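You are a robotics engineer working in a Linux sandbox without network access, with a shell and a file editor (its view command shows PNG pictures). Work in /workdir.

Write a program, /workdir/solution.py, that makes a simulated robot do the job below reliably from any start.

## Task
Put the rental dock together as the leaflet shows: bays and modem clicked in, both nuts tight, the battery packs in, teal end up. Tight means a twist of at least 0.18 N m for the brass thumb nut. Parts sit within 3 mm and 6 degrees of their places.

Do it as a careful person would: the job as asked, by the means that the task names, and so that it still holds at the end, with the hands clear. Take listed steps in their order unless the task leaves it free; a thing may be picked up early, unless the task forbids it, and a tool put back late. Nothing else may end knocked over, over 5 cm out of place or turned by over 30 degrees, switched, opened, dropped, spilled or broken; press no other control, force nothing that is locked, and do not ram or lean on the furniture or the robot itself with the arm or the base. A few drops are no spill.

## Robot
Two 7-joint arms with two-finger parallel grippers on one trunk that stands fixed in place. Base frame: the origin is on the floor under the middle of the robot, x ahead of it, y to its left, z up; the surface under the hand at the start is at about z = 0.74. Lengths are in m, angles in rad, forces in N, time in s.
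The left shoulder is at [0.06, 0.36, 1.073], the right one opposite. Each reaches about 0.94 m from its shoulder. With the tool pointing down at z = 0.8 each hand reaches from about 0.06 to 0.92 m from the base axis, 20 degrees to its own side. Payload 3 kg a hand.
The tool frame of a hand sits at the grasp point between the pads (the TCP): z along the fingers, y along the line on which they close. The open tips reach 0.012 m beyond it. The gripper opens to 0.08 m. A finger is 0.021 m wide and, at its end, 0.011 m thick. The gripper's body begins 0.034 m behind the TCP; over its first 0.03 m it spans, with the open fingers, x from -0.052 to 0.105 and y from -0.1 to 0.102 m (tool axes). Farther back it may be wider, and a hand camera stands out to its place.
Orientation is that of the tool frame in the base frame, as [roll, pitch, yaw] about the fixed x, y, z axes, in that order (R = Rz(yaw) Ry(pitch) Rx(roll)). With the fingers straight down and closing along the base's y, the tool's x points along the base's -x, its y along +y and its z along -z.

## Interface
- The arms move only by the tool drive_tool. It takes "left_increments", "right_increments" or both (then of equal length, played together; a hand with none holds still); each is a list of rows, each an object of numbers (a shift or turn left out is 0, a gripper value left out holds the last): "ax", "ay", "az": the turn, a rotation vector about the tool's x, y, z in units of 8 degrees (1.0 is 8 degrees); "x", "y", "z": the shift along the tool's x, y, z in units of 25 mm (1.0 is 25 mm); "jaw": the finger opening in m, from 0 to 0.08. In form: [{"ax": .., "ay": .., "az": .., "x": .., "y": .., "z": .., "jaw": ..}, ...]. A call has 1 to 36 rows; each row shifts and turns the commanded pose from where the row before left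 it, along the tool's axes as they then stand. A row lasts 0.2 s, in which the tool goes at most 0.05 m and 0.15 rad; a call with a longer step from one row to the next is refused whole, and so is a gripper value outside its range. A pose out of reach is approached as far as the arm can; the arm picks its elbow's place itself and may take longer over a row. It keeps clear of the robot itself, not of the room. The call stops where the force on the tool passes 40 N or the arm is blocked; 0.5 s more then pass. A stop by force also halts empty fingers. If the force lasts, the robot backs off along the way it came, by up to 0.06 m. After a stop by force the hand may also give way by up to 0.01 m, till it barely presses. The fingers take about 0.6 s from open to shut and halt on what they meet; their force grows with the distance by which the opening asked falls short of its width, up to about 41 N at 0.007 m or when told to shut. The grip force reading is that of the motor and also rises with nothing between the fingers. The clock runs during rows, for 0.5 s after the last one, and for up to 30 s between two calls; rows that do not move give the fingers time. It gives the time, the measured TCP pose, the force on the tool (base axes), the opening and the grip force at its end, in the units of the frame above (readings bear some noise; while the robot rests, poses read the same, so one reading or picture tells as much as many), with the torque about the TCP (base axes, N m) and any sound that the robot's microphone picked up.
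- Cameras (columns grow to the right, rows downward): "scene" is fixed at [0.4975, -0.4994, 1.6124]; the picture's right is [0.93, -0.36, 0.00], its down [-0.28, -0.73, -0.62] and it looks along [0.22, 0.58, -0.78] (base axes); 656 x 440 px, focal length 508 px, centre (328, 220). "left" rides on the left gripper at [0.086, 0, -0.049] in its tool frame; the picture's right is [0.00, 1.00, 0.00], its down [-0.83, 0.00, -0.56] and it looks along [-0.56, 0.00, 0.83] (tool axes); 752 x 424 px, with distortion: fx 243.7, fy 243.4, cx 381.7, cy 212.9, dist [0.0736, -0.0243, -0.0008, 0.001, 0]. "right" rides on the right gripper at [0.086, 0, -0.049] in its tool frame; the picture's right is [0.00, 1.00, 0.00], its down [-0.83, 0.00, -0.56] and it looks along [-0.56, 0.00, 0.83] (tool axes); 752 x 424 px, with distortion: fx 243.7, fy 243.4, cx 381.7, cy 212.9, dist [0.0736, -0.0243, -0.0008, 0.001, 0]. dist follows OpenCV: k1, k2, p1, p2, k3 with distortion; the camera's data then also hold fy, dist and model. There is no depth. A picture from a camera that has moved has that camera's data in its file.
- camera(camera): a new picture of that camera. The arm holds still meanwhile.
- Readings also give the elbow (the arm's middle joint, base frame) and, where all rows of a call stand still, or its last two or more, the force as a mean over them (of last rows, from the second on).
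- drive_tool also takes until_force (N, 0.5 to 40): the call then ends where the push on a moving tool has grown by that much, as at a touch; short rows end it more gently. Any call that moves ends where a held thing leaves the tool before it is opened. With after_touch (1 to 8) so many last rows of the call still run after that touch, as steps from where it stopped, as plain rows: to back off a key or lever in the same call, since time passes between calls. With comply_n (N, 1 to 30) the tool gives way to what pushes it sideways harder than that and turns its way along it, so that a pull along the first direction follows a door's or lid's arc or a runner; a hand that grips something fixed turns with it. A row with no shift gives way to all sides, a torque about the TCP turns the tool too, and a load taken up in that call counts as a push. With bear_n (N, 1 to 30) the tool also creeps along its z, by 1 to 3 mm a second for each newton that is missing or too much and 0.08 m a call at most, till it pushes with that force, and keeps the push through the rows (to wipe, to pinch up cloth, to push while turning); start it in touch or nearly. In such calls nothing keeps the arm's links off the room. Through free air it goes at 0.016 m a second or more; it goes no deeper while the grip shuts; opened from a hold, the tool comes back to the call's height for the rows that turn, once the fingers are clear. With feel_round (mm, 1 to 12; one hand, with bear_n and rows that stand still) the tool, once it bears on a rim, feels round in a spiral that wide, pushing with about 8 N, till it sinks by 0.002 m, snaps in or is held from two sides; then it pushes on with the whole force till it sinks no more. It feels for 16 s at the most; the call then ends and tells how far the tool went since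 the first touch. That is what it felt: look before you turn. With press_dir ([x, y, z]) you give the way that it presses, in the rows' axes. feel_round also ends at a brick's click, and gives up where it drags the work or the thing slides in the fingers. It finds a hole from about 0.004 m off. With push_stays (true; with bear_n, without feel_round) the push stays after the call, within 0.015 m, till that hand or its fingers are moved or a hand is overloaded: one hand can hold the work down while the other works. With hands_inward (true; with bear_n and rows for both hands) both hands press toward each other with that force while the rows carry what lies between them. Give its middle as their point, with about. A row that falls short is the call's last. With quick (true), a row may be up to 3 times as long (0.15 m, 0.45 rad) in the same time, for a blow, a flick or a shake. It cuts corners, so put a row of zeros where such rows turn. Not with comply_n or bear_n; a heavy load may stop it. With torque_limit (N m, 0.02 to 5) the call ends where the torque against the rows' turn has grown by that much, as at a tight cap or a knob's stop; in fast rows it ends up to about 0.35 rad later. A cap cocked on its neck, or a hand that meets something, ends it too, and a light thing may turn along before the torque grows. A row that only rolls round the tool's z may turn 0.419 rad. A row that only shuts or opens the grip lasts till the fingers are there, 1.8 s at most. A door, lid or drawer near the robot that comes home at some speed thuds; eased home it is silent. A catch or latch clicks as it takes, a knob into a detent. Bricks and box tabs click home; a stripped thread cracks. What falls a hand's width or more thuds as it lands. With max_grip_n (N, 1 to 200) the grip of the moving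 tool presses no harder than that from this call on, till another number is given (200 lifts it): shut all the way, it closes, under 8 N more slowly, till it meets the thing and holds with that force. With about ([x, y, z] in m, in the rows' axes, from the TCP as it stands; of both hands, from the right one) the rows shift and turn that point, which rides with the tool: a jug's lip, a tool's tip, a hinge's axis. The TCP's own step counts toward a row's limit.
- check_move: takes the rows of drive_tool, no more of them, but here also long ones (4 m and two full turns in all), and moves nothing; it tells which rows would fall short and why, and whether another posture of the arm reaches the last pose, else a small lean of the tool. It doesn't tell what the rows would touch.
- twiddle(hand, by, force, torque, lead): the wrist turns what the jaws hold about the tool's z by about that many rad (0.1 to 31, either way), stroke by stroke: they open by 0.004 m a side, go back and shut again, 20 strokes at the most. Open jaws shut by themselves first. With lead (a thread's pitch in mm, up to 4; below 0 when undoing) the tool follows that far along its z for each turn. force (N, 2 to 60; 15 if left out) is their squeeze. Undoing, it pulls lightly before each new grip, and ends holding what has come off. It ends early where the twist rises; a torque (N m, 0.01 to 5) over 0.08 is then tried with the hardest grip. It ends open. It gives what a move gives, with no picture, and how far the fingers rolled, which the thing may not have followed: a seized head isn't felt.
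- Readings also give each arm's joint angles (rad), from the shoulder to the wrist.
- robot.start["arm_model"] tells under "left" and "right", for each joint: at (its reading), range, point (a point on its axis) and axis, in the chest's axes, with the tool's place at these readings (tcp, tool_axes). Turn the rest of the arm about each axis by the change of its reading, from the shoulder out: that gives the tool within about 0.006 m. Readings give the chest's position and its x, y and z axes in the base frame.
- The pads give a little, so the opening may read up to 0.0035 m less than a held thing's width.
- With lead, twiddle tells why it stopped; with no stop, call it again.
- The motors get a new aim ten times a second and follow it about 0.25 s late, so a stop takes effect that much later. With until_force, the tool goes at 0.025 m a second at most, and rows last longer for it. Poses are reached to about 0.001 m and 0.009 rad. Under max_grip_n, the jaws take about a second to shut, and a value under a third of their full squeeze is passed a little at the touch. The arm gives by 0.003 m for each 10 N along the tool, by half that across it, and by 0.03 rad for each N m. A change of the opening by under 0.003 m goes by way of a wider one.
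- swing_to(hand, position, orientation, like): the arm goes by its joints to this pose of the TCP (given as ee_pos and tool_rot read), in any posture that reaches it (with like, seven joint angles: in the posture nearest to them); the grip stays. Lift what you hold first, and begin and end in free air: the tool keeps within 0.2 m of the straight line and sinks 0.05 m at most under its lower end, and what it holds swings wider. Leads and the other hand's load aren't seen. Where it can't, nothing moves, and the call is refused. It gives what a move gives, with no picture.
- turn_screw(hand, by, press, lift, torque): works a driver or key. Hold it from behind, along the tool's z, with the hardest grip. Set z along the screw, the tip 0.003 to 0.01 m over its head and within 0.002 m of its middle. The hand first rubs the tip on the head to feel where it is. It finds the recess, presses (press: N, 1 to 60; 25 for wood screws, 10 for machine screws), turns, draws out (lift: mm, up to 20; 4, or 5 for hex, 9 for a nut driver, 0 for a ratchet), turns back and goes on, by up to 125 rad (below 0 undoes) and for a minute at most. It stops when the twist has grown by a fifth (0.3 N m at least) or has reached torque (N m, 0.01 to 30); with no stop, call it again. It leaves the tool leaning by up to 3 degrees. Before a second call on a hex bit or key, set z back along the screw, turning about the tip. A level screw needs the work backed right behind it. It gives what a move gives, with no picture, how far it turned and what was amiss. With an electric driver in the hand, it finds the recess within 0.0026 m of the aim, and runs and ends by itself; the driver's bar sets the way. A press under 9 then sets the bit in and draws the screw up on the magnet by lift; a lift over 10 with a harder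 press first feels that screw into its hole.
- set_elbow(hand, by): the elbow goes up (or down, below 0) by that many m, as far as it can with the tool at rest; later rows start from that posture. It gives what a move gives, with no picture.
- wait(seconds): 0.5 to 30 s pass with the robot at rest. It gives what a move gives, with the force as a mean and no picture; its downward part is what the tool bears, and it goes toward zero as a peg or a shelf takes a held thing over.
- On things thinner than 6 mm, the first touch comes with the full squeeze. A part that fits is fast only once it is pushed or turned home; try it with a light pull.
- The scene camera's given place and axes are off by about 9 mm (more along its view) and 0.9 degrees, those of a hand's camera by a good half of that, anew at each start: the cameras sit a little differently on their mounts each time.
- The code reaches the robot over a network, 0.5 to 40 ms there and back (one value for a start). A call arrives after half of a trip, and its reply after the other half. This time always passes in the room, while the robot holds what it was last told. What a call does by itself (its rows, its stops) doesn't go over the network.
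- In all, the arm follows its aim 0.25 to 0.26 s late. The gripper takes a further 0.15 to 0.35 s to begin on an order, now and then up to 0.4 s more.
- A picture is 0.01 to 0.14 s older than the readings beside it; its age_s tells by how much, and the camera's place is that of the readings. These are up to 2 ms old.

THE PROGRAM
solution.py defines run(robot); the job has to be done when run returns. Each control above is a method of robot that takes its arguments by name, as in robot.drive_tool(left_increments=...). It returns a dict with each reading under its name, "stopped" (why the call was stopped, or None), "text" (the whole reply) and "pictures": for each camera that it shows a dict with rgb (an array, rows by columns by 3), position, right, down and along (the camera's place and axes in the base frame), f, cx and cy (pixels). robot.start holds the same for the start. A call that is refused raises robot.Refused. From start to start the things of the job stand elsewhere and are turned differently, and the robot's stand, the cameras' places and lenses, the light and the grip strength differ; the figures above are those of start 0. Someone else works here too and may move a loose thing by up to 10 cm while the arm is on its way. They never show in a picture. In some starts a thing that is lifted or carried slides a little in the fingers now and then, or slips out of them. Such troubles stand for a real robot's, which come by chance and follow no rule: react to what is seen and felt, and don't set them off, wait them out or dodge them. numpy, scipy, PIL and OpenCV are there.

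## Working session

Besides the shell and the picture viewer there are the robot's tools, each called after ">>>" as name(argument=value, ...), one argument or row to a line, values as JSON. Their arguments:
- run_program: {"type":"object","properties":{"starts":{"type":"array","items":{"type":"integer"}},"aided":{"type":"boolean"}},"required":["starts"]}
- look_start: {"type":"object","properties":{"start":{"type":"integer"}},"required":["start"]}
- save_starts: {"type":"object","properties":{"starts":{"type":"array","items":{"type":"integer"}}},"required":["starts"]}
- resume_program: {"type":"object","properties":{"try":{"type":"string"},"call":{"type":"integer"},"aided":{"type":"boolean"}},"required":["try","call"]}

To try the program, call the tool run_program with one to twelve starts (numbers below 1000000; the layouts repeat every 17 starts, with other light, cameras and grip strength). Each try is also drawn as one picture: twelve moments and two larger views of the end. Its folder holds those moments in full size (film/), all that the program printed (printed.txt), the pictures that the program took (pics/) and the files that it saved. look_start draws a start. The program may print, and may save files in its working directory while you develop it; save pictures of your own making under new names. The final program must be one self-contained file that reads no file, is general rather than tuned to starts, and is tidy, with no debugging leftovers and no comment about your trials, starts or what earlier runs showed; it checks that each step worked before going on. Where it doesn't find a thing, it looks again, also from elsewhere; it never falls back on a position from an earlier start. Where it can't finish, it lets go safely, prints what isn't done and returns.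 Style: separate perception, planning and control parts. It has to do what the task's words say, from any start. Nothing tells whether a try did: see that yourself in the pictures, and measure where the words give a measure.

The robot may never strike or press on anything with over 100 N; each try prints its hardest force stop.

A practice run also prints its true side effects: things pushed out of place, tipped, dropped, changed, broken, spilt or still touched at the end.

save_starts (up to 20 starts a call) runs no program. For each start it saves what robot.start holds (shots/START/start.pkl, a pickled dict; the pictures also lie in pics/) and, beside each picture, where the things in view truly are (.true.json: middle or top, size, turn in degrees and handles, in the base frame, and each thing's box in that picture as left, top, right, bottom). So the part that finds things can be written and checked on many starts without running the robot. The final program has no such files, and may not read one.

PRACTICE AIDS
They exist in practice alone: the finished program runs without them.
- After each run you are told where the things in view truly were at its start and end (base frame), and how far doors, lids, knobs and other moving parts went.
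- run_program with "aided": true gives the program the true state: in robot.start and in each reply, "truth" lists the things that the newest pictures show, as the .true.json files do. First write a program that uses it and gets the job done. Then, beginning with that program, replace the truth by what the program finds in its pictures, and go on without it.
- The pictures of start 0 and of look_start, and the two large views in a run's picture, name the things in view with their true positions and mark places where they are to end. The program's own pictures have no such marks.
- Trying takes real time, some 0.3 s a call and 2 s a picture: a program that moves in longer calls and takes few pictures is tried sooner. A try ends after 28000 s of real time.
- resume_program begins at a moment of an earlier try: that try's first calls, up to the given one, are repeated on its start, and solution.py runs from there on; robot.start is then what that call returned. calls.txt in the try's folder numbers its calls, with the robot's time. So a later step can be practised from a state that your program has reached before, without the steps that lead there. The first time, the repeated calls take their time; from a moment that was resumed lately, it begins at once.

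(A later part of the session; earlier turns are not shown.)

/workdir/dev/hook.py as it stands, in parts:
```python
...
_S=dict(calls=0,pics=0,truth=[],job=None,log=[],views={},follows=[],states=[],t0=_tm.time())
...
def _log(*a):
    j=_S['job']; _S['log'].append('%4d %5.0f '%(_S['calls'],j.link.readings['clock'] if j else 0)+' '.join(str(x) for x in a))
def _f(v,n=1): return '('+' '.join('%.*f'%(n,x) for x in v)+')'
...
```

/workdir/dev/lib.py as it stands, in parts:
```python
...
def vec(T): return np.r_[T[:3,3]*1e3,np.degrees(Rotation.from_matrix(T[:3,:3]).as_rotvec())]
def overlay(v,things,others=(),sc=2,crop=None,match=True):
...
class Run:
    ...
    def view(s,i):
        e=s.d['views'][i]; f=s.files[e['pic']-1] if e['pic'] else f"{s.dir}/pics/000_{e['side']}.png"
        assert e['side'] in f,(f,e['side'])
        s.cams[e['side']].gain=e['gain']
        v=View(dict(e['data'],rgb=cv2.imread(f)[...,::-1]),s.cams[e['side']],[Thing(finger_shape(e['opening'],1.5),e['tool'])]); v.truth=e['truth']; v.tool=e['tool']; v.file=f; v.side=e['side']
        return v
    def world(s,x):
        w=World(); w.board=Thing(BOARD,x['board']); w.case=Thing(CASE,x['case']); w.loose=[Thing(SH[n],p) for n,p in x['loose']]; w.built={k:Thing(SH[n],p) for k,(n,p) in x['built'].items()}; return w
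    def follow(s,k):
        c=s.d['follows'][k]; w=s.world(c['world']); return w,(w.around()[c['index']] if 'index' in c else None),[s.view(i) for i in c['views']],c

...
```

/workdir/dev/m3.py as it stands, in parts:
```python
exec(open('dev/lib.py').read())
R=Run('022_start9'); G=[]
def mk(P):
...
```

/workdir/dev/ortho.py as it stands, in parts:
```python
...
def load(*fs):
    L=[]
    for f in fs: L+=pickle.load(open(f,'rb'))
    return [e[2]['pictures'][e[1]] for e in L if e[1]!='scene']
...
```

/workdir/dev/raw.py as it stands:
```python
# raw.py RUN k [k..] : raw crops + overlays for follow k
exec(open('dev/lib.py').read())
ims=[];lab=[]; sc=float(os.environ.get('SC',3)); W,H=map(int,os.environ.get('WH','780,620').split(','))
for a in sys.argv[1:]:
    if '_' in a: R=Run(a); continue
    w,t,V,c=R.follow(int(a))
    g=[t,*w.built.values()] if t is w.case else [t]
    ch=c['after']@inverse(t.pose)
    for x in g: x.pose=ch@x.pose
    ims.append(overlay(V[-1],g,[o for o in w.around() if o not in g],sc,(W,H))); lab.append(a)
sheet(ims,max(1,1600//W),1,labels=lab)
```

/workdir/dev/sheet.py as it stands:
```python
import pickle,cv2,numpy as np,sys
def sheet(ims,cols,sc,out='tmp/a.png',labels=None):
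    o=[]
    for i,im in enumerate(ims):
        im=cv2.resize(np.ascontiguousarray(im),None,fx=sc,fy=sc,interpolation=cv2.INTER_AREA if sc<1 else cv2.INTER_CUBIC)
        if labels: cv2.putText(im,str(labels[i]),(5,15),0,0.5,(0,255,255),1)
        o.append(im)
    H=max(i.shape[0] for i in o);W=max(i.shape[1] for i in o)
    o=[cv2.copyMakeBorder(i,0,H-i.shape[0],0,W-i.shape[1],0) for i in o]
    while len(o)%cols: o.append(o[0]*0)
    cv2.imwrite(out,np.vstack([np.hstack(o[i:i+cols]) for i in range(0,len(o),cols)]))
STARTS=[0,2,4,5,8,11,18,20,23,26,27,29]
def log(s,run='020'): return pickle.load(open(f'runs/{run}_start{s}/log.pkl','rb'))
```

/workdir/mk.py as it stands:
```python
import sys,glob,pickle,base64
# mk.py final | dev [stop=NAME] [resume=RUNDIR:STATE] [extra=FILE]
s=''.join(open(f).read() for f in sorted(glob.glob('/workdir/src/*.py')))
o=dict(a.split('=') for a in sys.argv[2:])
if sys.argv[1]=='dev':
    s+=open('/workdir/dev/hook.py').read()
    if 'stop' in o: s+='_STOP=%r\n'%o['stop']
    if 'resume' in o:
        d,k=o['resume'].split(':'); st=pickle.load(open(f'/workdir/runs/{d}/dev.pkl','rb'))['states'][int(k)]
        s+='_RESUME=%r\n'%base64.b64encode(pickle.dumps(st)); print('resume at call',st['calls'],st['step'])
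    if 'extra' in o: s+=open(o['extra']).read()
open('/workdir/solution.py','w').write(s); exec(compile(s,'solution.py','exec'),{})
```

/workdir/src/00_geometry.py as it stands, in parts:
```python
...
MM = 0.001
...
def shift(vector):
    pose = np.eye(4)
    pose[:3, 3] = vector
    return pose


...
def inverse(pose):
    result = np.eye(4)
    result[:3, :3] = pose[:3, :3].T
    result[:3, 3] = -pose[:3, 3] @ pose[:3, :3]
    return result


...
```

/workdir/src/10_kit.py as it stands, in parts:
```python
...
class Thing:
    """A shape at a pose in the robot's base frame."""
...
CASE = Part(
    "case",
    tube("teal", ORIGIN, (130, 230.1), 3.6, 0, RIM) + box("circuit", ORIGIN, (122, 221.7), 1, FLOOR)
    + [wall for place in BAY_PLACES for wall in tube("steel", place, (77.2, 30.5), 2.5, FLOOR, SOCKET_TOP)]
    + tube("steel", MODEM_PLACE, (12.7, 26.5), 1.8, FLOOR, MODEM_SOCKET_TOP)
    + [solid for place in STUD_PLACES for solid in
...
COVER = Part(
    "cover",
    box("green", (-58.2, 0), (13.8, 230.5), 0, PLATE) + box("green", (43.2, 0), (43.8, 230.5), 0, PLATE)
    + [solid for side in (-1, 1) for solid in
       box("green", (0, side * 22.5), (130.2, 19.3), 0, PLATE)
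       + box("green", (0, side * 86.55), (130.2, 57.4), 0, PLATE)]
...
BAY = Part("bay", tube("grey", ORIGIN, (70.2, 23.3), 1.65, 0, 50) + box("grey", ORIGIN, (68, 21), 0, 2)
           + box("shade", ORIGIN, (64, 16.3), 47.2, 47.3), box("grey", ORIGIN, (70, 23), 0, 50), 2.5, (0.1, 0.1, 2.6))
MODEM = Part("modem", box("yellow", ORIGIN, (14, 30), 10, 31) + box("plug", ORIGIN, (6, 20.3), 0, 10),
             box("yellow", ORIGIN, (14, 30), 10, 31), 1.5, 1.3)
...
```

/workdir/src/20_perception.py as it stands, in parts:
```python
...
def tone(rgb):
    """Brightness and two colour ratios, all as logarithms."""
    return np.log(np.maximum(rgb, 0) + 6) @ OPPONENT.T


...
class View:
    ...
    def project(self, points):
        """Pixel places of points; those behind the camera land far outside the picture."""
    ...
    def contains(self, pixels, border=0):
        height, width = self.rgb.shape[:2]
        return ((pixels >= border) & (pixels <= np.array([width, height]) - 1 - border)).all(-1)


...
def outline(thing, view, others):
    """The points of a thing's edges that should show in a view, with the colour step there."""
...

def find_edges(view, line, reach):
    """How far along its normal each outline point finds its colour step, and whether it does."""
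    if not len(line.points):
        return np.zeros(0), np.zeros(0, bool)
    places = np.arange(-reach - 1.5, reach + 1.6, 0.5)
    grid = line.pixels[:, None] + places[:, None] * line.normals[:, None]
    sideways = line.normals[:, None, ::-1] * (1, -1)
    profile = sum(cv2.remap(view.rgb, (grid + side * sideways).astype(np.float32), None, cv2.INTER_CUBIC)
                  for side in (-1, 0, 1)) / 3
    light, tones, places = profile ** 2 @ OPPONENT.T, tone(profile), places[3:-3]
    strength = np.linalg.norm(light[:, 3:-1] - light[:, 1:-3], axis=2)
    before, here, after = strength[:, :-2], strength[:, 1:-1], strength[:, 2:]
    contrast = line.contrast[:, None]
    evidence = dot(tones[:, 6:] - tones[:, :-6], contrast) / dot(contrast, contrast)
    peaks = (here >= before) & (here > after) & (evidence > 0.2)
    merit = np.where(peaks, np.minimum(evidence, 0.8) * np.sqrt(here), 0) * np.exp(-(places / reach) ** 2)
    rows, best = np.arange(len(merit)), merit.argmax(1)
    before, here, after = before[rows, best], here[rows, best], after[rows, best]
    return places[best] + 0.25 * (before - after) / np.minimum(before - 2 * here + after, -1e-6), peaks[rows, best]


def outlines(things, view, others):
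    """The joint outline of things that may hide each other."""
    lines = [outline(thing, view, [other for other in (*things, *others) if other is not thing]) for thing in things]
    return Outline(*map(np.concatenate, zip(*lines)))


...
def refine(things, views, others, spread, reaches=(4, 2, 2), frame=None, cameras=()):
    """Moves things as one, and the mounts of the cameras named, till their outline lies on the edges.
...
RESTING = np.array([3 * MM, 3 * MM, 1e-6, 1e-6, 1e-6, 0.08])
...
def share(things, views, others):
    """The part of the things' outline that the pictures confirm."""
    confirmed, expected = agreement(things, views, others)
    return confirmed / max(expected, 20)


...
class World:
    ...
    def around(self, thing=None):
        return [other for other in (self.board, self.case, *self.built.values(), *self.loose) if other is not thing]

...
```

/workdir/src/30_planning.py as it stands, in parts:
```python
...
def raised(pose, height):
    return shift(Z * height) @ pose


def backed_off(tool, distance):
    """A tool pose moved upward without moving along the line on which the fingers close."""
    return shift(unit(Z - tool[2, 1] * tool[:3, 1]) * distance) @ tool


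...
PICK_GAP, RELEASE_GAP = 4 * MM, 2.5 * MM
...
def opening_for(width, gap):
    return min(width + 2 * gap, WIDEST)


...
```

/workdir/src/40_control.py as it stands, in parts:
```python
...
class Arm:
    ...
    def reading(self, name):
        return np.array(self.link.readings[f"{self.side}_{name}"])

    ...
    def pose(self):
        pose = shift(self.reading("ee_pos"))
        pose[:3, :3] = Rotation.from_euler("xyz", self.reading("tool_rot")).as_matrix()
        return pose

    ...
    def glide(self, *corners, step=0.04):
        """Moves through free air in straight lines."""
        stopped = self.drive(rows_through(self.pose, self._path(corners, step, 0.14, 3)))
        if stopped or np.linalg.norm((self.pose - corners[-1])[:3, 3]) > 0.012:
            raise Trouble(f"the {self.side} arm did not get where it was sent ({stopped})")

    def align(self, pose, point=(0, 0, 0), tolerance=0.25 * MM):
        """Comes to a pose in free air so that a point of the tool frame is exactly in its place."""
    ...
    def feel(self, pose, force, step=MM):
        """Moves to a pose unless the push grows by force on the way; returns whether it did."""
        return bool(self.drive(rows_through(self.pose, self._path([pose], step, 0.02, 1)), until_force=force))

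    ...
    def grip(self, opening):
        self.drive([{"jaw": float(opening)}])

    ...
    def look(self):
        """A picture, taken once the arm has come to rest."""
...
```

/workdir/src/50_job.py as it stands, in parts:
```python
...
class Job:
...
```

```bash
cd /workdir && export OMP_NUM_THREADS=1 && cat > dev/v1.py <<'EOF'
exec(open('dev/lib.py').read())
R=Run('023_start3'); w,t,V,c=R.follow(7); ims=[]
for nm,p in (('modem',(0.697,0.339,0.763)),('nut',(0.609,0.334,0.756))):
    t=min(w.loose,key=lambda t:np.linalg.norm(t.middle-p))
    W=[R.view(i) for i in range(2,19)]
    W=sorted([v for v in W if v.contains(v.project(t.middle),15)],key=lambda v:np.linalg.norm(v.pose[:3,3]-t.middle))[:5]
    for v in W: ims.append(overlay(v,[t],w.around(t),5,(310,310)))
sheet(ims,5,1)
b=Thing(BAY,shift([.636,.003,.76]))
ims=[cv2.getRectSubPix(cv2.resize(np.clip(v.rgb,0,255).astype(np.uint8)[...,::-1],None,fx=2,fy=2,interpolation=cv2.INTER_CUBIC),(516,420),tuple(map(float,v.project(b.middle)*2)))[::-1,::-1] for v in V[:3]]
a=cv2.imread('tmp/a.png'); r=np.hstack(ims); cv2.imwrite('tmp/a.png',np.vstack([a[:,:r.shape[1]],r]))
EOF
python dev/v1.py; sed -n 260,268p runs/023_start3/calls.txt
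```

```text
260 379.9 s camera
261 386.9 s drive_tool
262 387.9 s wait
263 388.0 s camera
264 390.3 s drive_tool
265 398.7 s drive_tool
266 400.4 s drive_tool
267 402.7 s drive_tool
268 403.7 s wait
```

View /workdir/tmp/a.png

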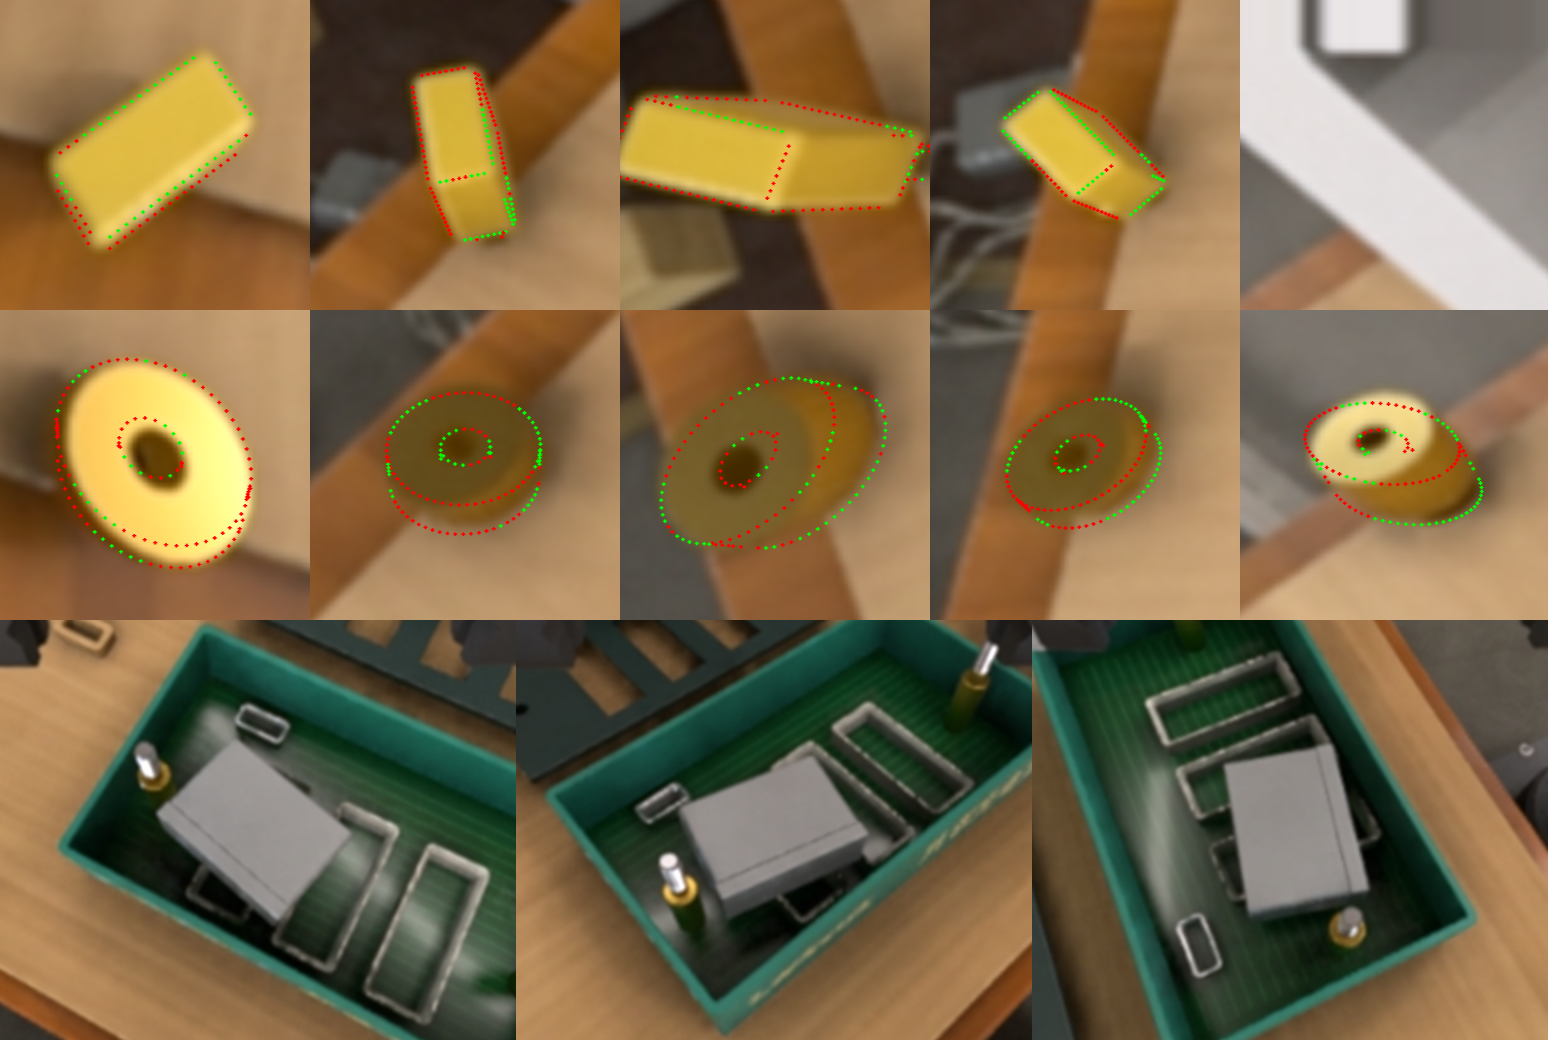

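```bash
cd /workdir && export OMP_NUM_THREADS=1 && cat > dev/v2.py <<'EOF'
exec(open('dev/lib.py').read())
import inspect
src=open('src/20_perception.py').read(); i=src.index('def find_edges'); j=src.index('def outlines'); fe=src[i:j]
data=[]
for r in ('023_start3','023_start1','023_start7','023_start10','022_start9'):
    R=Run(r); w=R.world(R.d['states'][0]['world']); V=[R.view(i) for i in range(3,19,1) if i in R.d['views']]
    for side in ('left','right'):
        L=[(v,outline(t,v,w.around(t))) for v in V if v.side==side for t in [w.case]+w.loose if t.shape in (CASE,BAY,MODEM,COVER)]
        out=[]
        for ex in (2,1.5,1):
            exec(fe.replace('profile ** 2','np.maximum(profile,0) ** %s'%ex).replace('np.sqrt(here)','here ** (1/%s)'%ex))
            O=[];S=[]
            for v,l in L:
                if not len(l.points): continue
                o,f=find_edges(v,l,3); g=lambda k: cv2.remap(v.rgb,(l.pixels+k*l.normals)[None].astype(np.float32),None,cv2.INTER_LINEAR)[0]
                st=(tone(g(3))-tone(g(-3)))[:,0]; O+=list(o[f]); S+=list(st[f])
            O,S=np.array(O),np.array(S)
            out.append('ex%.1f: '%ex+' '.join('%5.2f'%np.median(O[(S>a)&(S<=b)]) for a,b in ((-9,-.9),(-.9,-.4),(-.4,.4),(.4,.9),(.9,9)))+' mad %.3f'%np.median(abs(O)))
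        print(r[4:],side[0],' | '.join(out))
EOF
python dev/v2.py
```

```text
start3 l ex2.0: -0.08 -0.05 -0.02 -0.04  0.23 mad 0.322 | ex1.5:  0.09  0.08 -0.02 -0.16  0.05 mad 0.321 | ex1.0:  0.34  0.25 -0.02 -0.32 -0.23 mad 0.369
start3 r ex2.0: -0.08 -0.06 -0.02  0.06  0.44 mad 0.329 | ex1.5:  0.05  0.04 -0.04 -0.05  0.30 mad 0.301 | ex1.0:  0.24  0.16 -0.04 -0.18  0.05 mad 0.316
start1 l ex2.0: -0.19 -0.07 -0.05  0.05  0.22 mad 0.307 | ex1.5: -0.06  0.01 -0.05 -0.03  0.10 mad 0.280 | ex1.0:  0.11  0.11 -0.05 -0.16 -0.04 mad 0.287
start1 r ex2.0: -0.18 -0.03 -0.02  0.03  0.16 mad 0.290 | ex1.5: -0.00  0.08 -0.03 -0.13  0.01 mad 0.279 | ex1.0:  0.25  0.23 -0.03 -0.33 -0.21 mad 0.338
start7 l ex2.0: -0.10  0.00 -0.02  0.02  0.30 mad 0.304 | ex1.5:  0.05  0.11 -0.03 -0.11  0.10 mad 0.289 | ex1.0:  0.30  0.26 -0.04 -0.27 -0.12 mad 0.341
start7 r ex2.0: -0.13 -0.05 -0.05  0.03 -0.09 mad 0.318 | ex1.5: -0.02  0.02 -0.05 -0.06 -0.16 mad 0.295 | ex1.0:  0.12  0.13 -0.05 -0.18 -0.35 mad 0.310
start10 l ex2.0: -0.16 -0.04 -0.01 -0.01  0.08 mad 0.289 | ex1.5: -0.01  0.05 -0.02 -0.11 -0.04 mad 0.274 | ex1.0:  0.20  0.16 -0.04 -0.26 -0.27 mad 0.304
start10 r ex2.0: -0.09 -0.03 -0.01 -0.01  0.01 mad 0.304 | ex1.5:  0.05  0.07 -0.03 -0.13 -0.11 mad 0.285 | ex1.0:  0.25  0.19 -0.04 -0.30 -0.35 mad 0.329
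start9 l ex2.0: -0.06 -0.02  0.06  0.03  0.48 mad 0.330 | ex1.5:  0.10  0.10  0.06 -0.10  0.24 mad 0.330 | ex1.0:  0.35  0.26  0.08 -0.29 -0.06 mad 0.382
start9 r ex2.0: -0.07  0.00  0.06  0.06  0.37 mad 0.330 | ex1.5:  0.10  0.13  0.04 -0.12  0.11 mad 0.322 | ex1.0:  0.39  0.30  0.04 -0.32 -0.26 mad 0.386
```

```bash
cd /workdir && export OMP_NUM_THREADS=1 && sed -i 's/light, tones, places = profile \*\* 2 @/light, tones, places = abs(profile) ** 1.5 @/; s/np.minimum(evidence, 0.8) \* np.sqrt(here)/np.minimum(evidence, 0.8) * here ** (2 \/ 3)/' src/20_perception.py && cat > dev/v3.py <<'EOF'
exec(open('dev/lib.py').read())
R=Run('023_start3'); w,t,V,c=R.follow(7); ims=[]
t=min(w.loose,key=lambda t:np.linalg.norm(t.middle-(0.697,0.339,0.763)))
W=[R.view(i) for i in range(2,19)]
W=sorted([v for v in W if v.contains(v.project(t.middle),15)],key=lambda v:np.linalg.norm(v.pose[:3,3]-t.middle))[:9]
for v in W:
    l=outline(t,v,w.around(t)); o,f=find_edges(v,l,2)
    if len(o)==0: continue
    u=Thing(t.shape,t.pose); refine([u],[v],w.around(t),RESTING)
    print(v.side,v.project(t.middle).round(),len(o),'found %.2f ok %.2f'%(f.mean(),(f&(abs(o)<1.2)).mean()),np.percentile(o[f],[10,50,90]),'alone',vec(inverse(t.pose)@u.pose),'%.2f'%share([u],[v],w.around(t)))
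v=W[1]; l=outline(t,v,w.around(t)); o,f=find_edges(v,l,2); g=lambda k: cv2.remap(v.rgb,(l.pixels+k*l.normals)[None].astype(np.float32),None,cv2.INTER_LINEAR)[0]
for i in range(0,len(o),7): print(f[i],o[i].round(2),l.contrast[i],(tone(g(1.5))-tone(g(-1.5)))[i],g(-2)[i].round(),g(2)[i].round())
EOF
python dev/v3.py
```

```text
left [369. 111.] 78 found 0.78 ok 0.64 [-1.17 -0.07  0.86] alone [ 0.31  0.18 -0.   -0.    0.    1.14] 0.60
left [446. 266.] 112 found 0.47 ok 0.38 [-1.81 -0.1   0.99] alone [ 1.25  0.89 -0.   -0.   -0.    5.75] 0.44
left [687. 174.] 114 found 0.43 ok 0.29 [-1.33 -0.12  1.89] alone [ 0.14  1.47 -0.   -0.    0.    2.51] 0.36
left [550. 199.] 106 found 0.66 ok 0.58 [-1.22 -0.31  0.96] alone [ 0.13  1.07 -0.   -0.    0.    0.39] 0.59
right [ 61. 307.] 120 found 0.72 ok 0.71 [-0.91  0.08  0.73] alone [ 0.27 -1.03  0.    0.    0.    1.33] 0.68
right [497. 400.] 30 found 0.87 ok 0.87 [-0.33  0.75  0.91] alone [ 1.59  0.04  0.   -0.    0.    1.34] 1.00
True -0.21 [ 0.   -0.49 -0.31] [-0.18 -0.29 -0.2 ] [158. 117.  33.] [108.  77.  43.]
True -0.44 [ 0.   -0.49 -0.31] [ 0.04 -0.42 -0.24] [160. 118.  33.] [137. 101.  64.]
False 86295318.0 [-0.09 -0.89 -0.37] [-1.14  0.05 -0.1 ] [198. 160.  55.] [36. 24. 11.]
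True 1.06 [-0.3  -0.03 -0.01] [-0.13  0.14  0.04] [212. 167.  43.] [189. 140.  29.]
True -1.85 [-0.   -0.11 -0.3 ] [-0.52  0.24 -0.06] [175. 134.  38.] [91. 49.  8.]
True 0.34 [ 0.   -0.49 -0.31] [-0.24 -0.33 -0.22] [168. 123.  30.] [92. 63. 29.]
False 34181478.0 [-0.09 -0.89 -0.37] [-0.63 -0.05 -0.1 ] [180. 146.  53.] [55. 37. 15.]
True -0.12 [-0.3  -0.03 -0.01] [-0.29 -0.07 -0.15] [202. 161.  43.] [127.  82.  26.]
True 0.11 [-0.3  -0.03 -0.01] [-0.27 -0.11 -0.14] [207. 164.  44.] [129.  90.  34.]
False 112117366.0 [-0.09 -0.89 -0.37] [-1.12  0.05 -0.1 ] [205. 169.  66.] [37. 24. 12.]
False 125326102.0 [-0.09 -0.89 -0.37] [-1.14  0.05 -0.11] [207. 170.  68.] [38. 25. 15.]
False 107219038.0 [-0.09 -0.89 -0.37] [-0.61  0.43 -0.01] [216. 171.  67.] [125.  70.  22.]
False -1.12 [-0.09 -0.89 -0.37] [-0.42  0.1  -0.14] [189. 150.  45.] [111.  63.  20.]
True 0.22 [ 0.   -0.49 -0.31] [-0.17 -0.23 -0.15] [155. 115.  32.] [106.  76.  36.]
False 40246322.0 [-0.   -0.11 -0.3 ] [-0.64  0.7   0.15] [165. 121.  34.] [106.  54.   6.]
False 63567590.0 [-0.   -0.11 -0.3 ] [-0.49  0.36 -0.01] [187. 138.  37.] [120.  63.  13.]
```

```bash
cd /workdir && export OMP_NUM_THREADS=1 && SC=5 WH=400,380 python dev/raw.py 023_start10 61 62 64 80 023_start1 49 63 88 72; grep -n "#4[5-9] \|#5[01] " runs/023_start1/dev.txt | cut -c1-150;  grep -n "#59 \|#6[0-4] " runs/023_start10/dev.txt | cut -c1-150
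```

```text
89: 244   335    follow#45 cover held ok 0.80/275 d (-0.0 -0.6 -0.1) (0.3 -0.1 -0.2) err(-0.1 -1.1 -0.3) y0 tilt0.2/0
93: 251   350    follow#46 nut  ok 0.88/121 d (-0.2 0.2 0.0) (0.0 -0.0 0.0) err(0.5 -0.3 0.3) y0 tilt0.0/0
94: 255   354    follow#47 nut  ok 0.92/238 d (-0.0 0.0 -0.0) (0.0 0.0 0.0) err(0.5 -0.2 0.3) y0 tilt0.0/0
97: 262   362    follow#48 nut held ok 0.83/90 d (-1.0 0.2 1.0) (0.3 1.0 -0.0) err(-1.5 0.0 1.0) y0 tilt1.0/0
98: 265   369    follow#49 nut held ok 0.77/91 d (1.2 -0.2 -0.5) (0.1 0.2 -0.0) err(3.3 -0.3 0.5) y0 tilt0.1/1
99: 265   369    follow#50 case  ok 0.86/748 d (0.1 0.1 0.0) (-0.0 0.0 -0.0) err(0.2 -0.7 0.1) y0 tilt0.1/0
100: 268   372    follow#51 nut held ok 0.78/90 d (0.3 0.0 0.4) (0.1 0.2 0.0) err(3.5 -0.9 0.8) y0 tilt0.2/1
119: 358   574    follow#59 nut  ok 0.92/118 d (0.4 -0.4 -0.0) (-0.0 -0.0 0.0) err(0.0 -0.6 0.2) y0 tilt0.0/0
120: 364   579    follow#60 nut  ok 0.87/243 d (0.0 0.1 0.0) (0.0 0.0 0.0) err(0.0 -0.4 0.2) y0 tilt0.0/0
123: 371   587    follow#61 nut held ok 0.65/80 d (4.0 -0.7 -1.4) (1.7 6.9 -0.0) err(5.5 -1.7 -1.8) y0 tilt6.9/0
124: 374   594    follow#62 nut held ok 0.74/57 d (0.3 1.1 -0.0) (0.1 0.5 -0.0) err(-0.9 -4.0 -1.5) y0 tilt0.6/7
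125: 374   594    follow#63 case  ok 0.72/385 d (-0.5 -0.1 0.0) (0.0 -0.0 0.1) err(-0.6 -0.9 -0.1) y0 tilt0.0/0
126: 377   596    follow#64 nut held ok 0.72/80 d (-0.1 -0.4 -0.3) (-0.0 -0.2 -0.0) err(-1.3 -4.3 -1.1) y0 tilt0.3/7
```

View /workdir/tmp/a.png

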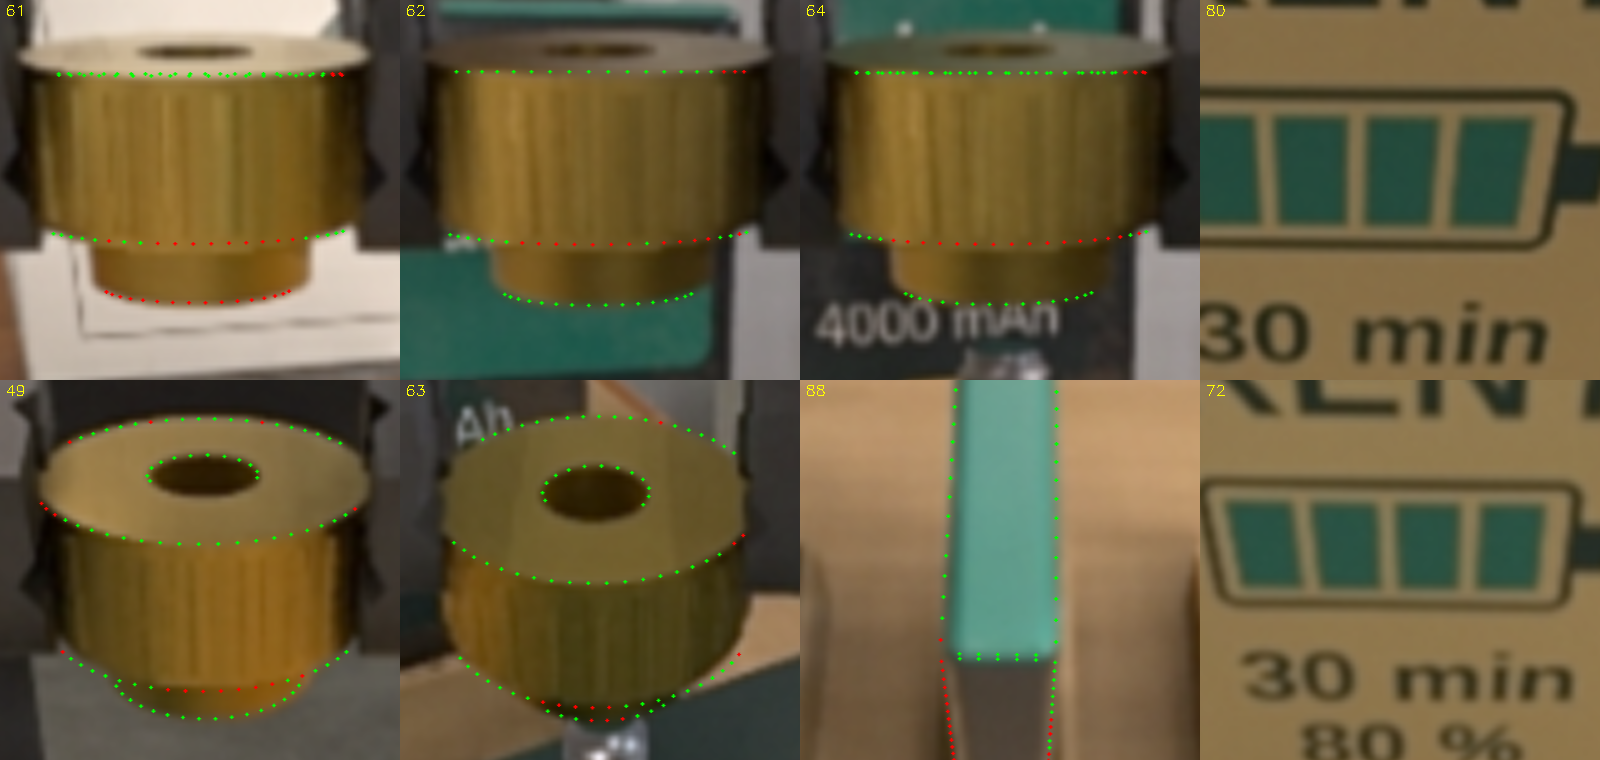

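```bash
cd /workdir && export OMP_NUM_THREADS=1 && cat > dev/x1.py <<'EOF'
def _sg(arm,tag):
    v=arm.look(); j=_S['job']; t=[x for x in _S['truth'] if 'sign' in x['name']][0]; c=[x for x in _S['truth'] if 'cover' in x['name']][0]
    _log(tag,'tcp',_f(arm.pose[:3,3],4),'F',_f(arm.reading('wrist_force')),'w',arm.opening,'sign',t['centre'],t['tilt'],t['foot_top_z'],'cover',c['centre'])
def _lg(j,arm,width):
    _sg(arm,'held'); p=arm.pose; th=arm.load
    for d in (X,-X,Y,-Y):
        arm.glide(raised(p,1.5*MM),step=0.003); arm.feel(shift(d*0.008)@raised(p,1.5*MM),2,0.4*MM); _sg(arm,'push %s'%d)
    arm.glide(raised(p,1.5*MM),step=0.003); arm.align(raised(p,1.5*MM)); arm.feel(raised(p,-3*MM),2,0.4*MM); _sg(arm,'down')
    arm.load=None
    for gap in (0.4*MM,RELEASE_GAP):
        arm.grip(opening_for(width,gap)); _sg(arm,'open')
    arm.glide(backed_off(arm.pose,0.04),step=0.015); _sg(arm,'up'); arm.load=None
Job.let_go=_lg
EOF
python mk.py dev resume=023_start7:7 stop=sign extra=dev/x1.py; sed -n 460,464p runs/023_start7/calls.txt; python -c "
import pickle; d=pickle.load(open('runs/023_start7/dev.pkl','rb')); print([t for t in d['views'][len(d['views'])-1]['truth'] if 'sign' in t['name'] or 'cover' in t['name']])"
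```

```text
resume at call 462 sign
460 830.9 s drive_tool
461 831.9 s wait
462 831.9 s camera
463 832.6 s check_move
464 833.8 s drive_tool
[{'name': 'dock cover', 'centre': [0.652, 0.06, 0.807], 'size': [0.23, 0.13, 0.026], 'yaw': -90.0, 'tilt': 0, 'foot_top_z': [0.794, 0.82]}, {'name': 'rent sign', 'centre': [0.696, 0.059, 0.855], 'size': [0.056, 0.003, 0.11], 'yaw': -90.0, 'tilt': 4, 'foot_top_z': [0.8, 0.91]}]
```

>>> resume_program(
  try="023_start7",
  call=462,
  aided=true,
)

```text
start 7: the program crashed; ended at 782 s after 10 calls; force stops 0; side effects: none; picture: runs/024_start7/film.png
truly, at the start (base frame, m): dock cover middle [0.82, 0.06, 0.771], turned -90.0 degrees; rent sign middle [0.815, -0.2, 0.803], turned -90.0 degrees; slim battery pack middle [0.625, -0.12, 0.808], turned -90.0 degrees; slim battery pack middle [0.625, -0.175, 0.808], turned -90.0 degrees; slim battery pack middle [0.625, -0.23, 0.808], turned -90.0 degrees; charging bay middle [0.86, 0.297, 0.773], turned 143.0 degrees; charging bay middle [0.615, 0.252, 0.773], turned 5.0 degrees; charging bay middle [0.773, 0.364, 0.773], turned -145.0 degrees; modem plug middle [0.838, 0.219, 0.763], turned -98.0 degrees; brass thumb nut middle [0.652, 0.419, 0.756], turned 107.0 degrees; brass thumb nut middle [0.744, 0.289, 0.756], turned 6.0 degrees; rental dock case middle [0.65, 0.06, 0.783], turned -90.0 degrees; rental dock board middle [0.735, 0.06, 0.758], turned -90.0 degrees
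truly, at the end (base frame, m): dock cover middle [0.648, 0.059, 0.807], turned -89.0 degrees; rent sign middle [0.815, -0.2, 0.803], turned -90.0 degrees; slim battery pack middle [0.625, -0.12, 0.808], turned -90.0 degrees; slim battery pack middle [0.625, -0.175, 0.808], turned -90.0 degrees; slim battery pack middle [0.625, -0.23, 0.808], turned -90.0 degrees; charging bay middle [0.633, 0.014, 0.785], turned 91.0 degrees; charging bay middle [0.633, 0.059, 0.785], turned 91.0 degrees; charging bay middle [0.632, 0.104, 0.785], turned 91.0 degrees; modem plug middle [0.691, 0.13, 0.775], turned 91.0 degrees; brass thumb nut middle [0.652, 0.419, 0.756], turned 107.0 degrees; brass thumb nut middle [0.744, 0.289, 0.756], turned 6.0 degrees
sign: the left arm did not get where it was sent (None)
Traceback (most recent call last):
  File "solution.py", line 1664, in run
    try: _run(_Robot(robot))
         ~~~~^^^^^^^^^^^^^^^
  File "solution.py", line 1571, in run
    stage()
    ~~~~~^^
  File "solution.py", line 1558, in work
    self.carry_out(step)
    ~~~~~~~~~~~~~~^^^^^^
  File "solution.py", line 1546, in carry_out
    self.hunt(trouble.place)
    ~~~~~~~~~^^^^^^^^^^^^^^^
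  File "solution.py", line 1611, in f
    try: r=g(self,*a,**k)
           ~^^^^^^^^^^^^^
  File "solution.py", line 1366, in hunt
    world.follow(world.case, views)
    ~~~~~~~~~~~~^^^^^^^^^^^^^^^^^^^
  File "solution.py", line 1611, in f
    try: r=g(self,*a,**k)
           ~^^^^^^^^^^^^^
  File "solution.py", line 763, in follow
    refine(trial, views, others, spread, (9, 5, 3, 2) if results else (4, 2, 2), moved @ frame)
    ~~~~~~^^^^^^^^^^^^^^^^^^^^^^^^^^^^^^^^^^^^^^^^^^^^^^^^^^^^^^^^^^^^^^^^^^^^^^^^^^^^^^^^^^^^^
  File "solution.py", line 493, in refine
    gaps, slopes = np.concatenate(gaps), np.concatenate(slopes)
                   ~~~~~~~~~~~~~~^^^^^^
ValueError: need at least one array to concatenate
```

```bash
cd /workdir && export OMP_NUM_THREADS=1 && cat >> dev/x1.py <<'EOF'
_adv0=Job.advance
def _adv1(j,step):
    w=j.world
    if 'cover' not in w.built:
        c=[t for t in w.loose if t.shape is COVER][0]; w.loose.remove(c); w.built['cover']=c
    return _adv0(j,step)
Job.advance=_adv1
STEPS=[s for s in STEPS if s.name=='sign']
EOF
python mk.py dev resume=023_start7:0 extra=dev/x1.py
```

```text
resume at call 85 bay 1
```

>>> resume_program(
  try="023_start7",
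  call=85,
  aided=true,
)

```text
start 7: the program ran to its end; ended at 338 s after 226 calls; force stops 0; side effects: none; picture: runs/025_start7/film.png
truly, at the start (base frame, m): dock cover middle [0.82, 0.06, 0.771], turned -90.0 degrees; rent sign middle [0.815, -0.2, 0.803], turned -90.0 degrees; slim battery pack middle [0.625, -0.12, 0.808], turned -90.0 degrees; slim battery pack middle [0.625, -0.175, 0.808], turned -90.0 degrees; slim battery pack middle [0.625, -0.23, 0.808], turned -90.0 degrees; charging bay middle [0.86, 0.297, 0.773], turned 143.0 degrees; charging bay middle [0.615, 0.252, 0.773], turned 5.0 degrees; charging bay middle [0.773, 0.364, 0.773], turned -145.0 degrees; modem plug middle [0.838, 0.219, 0.763], turned -98.0 degrees; brass thumb nut middle [0.652, 0.419, 0.756], turned 107.0 degrees; brass thumb nut middle [0.744, 0.289, 0.756], turned 6.0 degrees; rental dock case middle [0.65, 0.06, 0.783], turned -90.0 degrees; rental dock board middle [0.735, 0.06, 0.758], turned -90.0 degrees
truly, at the end (base frame, m): dock cover middle [0.82, 0.06, 0.771], turned -90.0 degrees; rent sign middle [0.815, -0.2, 0.803], turned -90.0 degrees; slim battery pack middle [0.625, -0.12, 0.808], turned -90.0 degrees; slim battery pack middle [0.625, -0.175, 0.808], turned -90.0 degrees; slim battery pack middle [0.625, -0.23, 0.808], turned -90.0 degrees; charging bay middle [0.86, 0.297, 0.773], turned 143.0 degrees; charging bay middle [0.615, 0.252, 0.773], turned 5.0 degrees; charging bay middle [0.773, 0.364, 0.773], turned -145.0 degrees; modem plug middle [0.838, 0.219, 0.763], turned -98.0 degrees; brass thumb nut middle [0.652, 0.419, 0.756], turned 107.0 degrees; brass thumb nut middle [0.744, 0.289, 0.756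], turned 6.0 degrees
sign: no hand can get at a sign
sign: no hand can get at a sign
sign: no hand can get at a sign
sign: no hand can get at a sign
sign: no hand can get at a sign
sign: no hand can get at a sign
sign: no hand can get at a sign
sign: no hand can get at a sign
Stopped: the sign could not be fitted
Not done: sign
```

```bash
cd /workdir && python dev/brief.py 025_start7 0 1000
```

```text
85 91 == sign state 0 real 43
85 91 TROUBLE in choose no hand can get at a sign
85 91 hunt None
117 126 follow#0 case ok 0.79/6509 d (-0.1 0.1 -0.0) (-0.0 0.0 -0.0) err(0.7 -0.1 0.2) y0 tilt0.0/0
117 126 stock#1 7 views 0s missing []
117 126 case (0.651 0.060 0.783) 0.77 err(0.7 -0.1 0.2) y0 tilt0.0/0
117 126 == sign state 1 real 69
117 126 TROUBLE in choose no hand can get at a sign
117 126 hunt None
150 160 follow#2 case ok 0.79/6507 d (-0.0 -0.1 -0.0) (0.0 -0.0 0.0) err(0.7 -0.2 0.2) y0 tilt0.0/0
150 160 stock#3 7 views 0s missing []
150 160 case (0.651 0.060 0.783) 0.76 err(0.7 -0.2 0.2) y0 tilt0.0/0
150 160 == sign state 2 real 94
150 160 TROUBLE in choose no hand can get at a sign
150 160 hunt None
181 194 follow#4 case ok 0.78/6509 d (0.2 0.1 -0.0) (-0.0 0.0 -0.0) err(0.8 -0.1 0.2) y0 tilt0.0/0
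181 194 stock#5 7 views 0s missing []
181 194 case (0.651 0.060 0.783) 0.76 err(0.8 -0.1 0.2) y0 tilt0.0/0
181 194 == sign state 3 real 121
181 194 TROUBLE in choose no hand can get at a sign
181 194 hunt None
215 230 follow#6 case ok 0.79/6515 d (-0.1 -0.1 -0.0) (0.0 -0.0 0.0) err(0.7 -0.2 0.2) y0 tilt0.0/0
215 230 stock#7 7 views 0s missing []
215 230 case (0.651 0.060 0.783) 0.77 err(0.7 -0.2 0.2) y0 tilt0.0/0
215 230 == sign state 4 real 158
215 230 TROUBLE in choose no hand can get at a sign
215 230 hunt None
246 264 follow#8 case ok 0.79/6551 d (-0.0 0.0 -0.0) (-0.0 0.0 -0.0) err(0.7 -0.1 0.2) y0 tilt0.0/0
246 264 stock#9 7 views 0s missing []
246 264 case (0.651 0.060 0.783) 0.76 err(0.7 -0.1 0.2) y0 tilt0.0/0
246 264 == sign state 5 real 191
246 264 TROUBLE in choose no hand can get at a sign
246 264 hunt None
279 298 follow#10 case ok 0.79/6528 d (-0.1 0.0 -0.0) (0.0 -0.0 0.0) err(0.6 -0.1 0.2) y0 tilt0.0/0
279 298 stock#11 7 views 0s missing []
279 298 case (0.651 0.060 0.783) 0.77 err(0.6 -0.1 0.2) y0 tilt0.0/0
279 298 == sign state 6 real 226
279 298 TROUBLE in choose no hand can get at a sign
279 298 hunt None
310 332 follow#12 case ok 0.79/6520 d (0.1 -0.1 -0.0) (0.0 0.0 0.0) err(0.7 -0.2 0.2) y0 tilt0.0/0
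310 332 stock#13 7 views 0s missing []
310 332 case (0.651 0.060 0.783) 0.77 err(0.7 -0.2 0.2) y0 tilt0.0/0
310 332 == sign state 7 real 264
310 332 TROUBLE in choose no hand can get at a sign
311 338 end real 271
```

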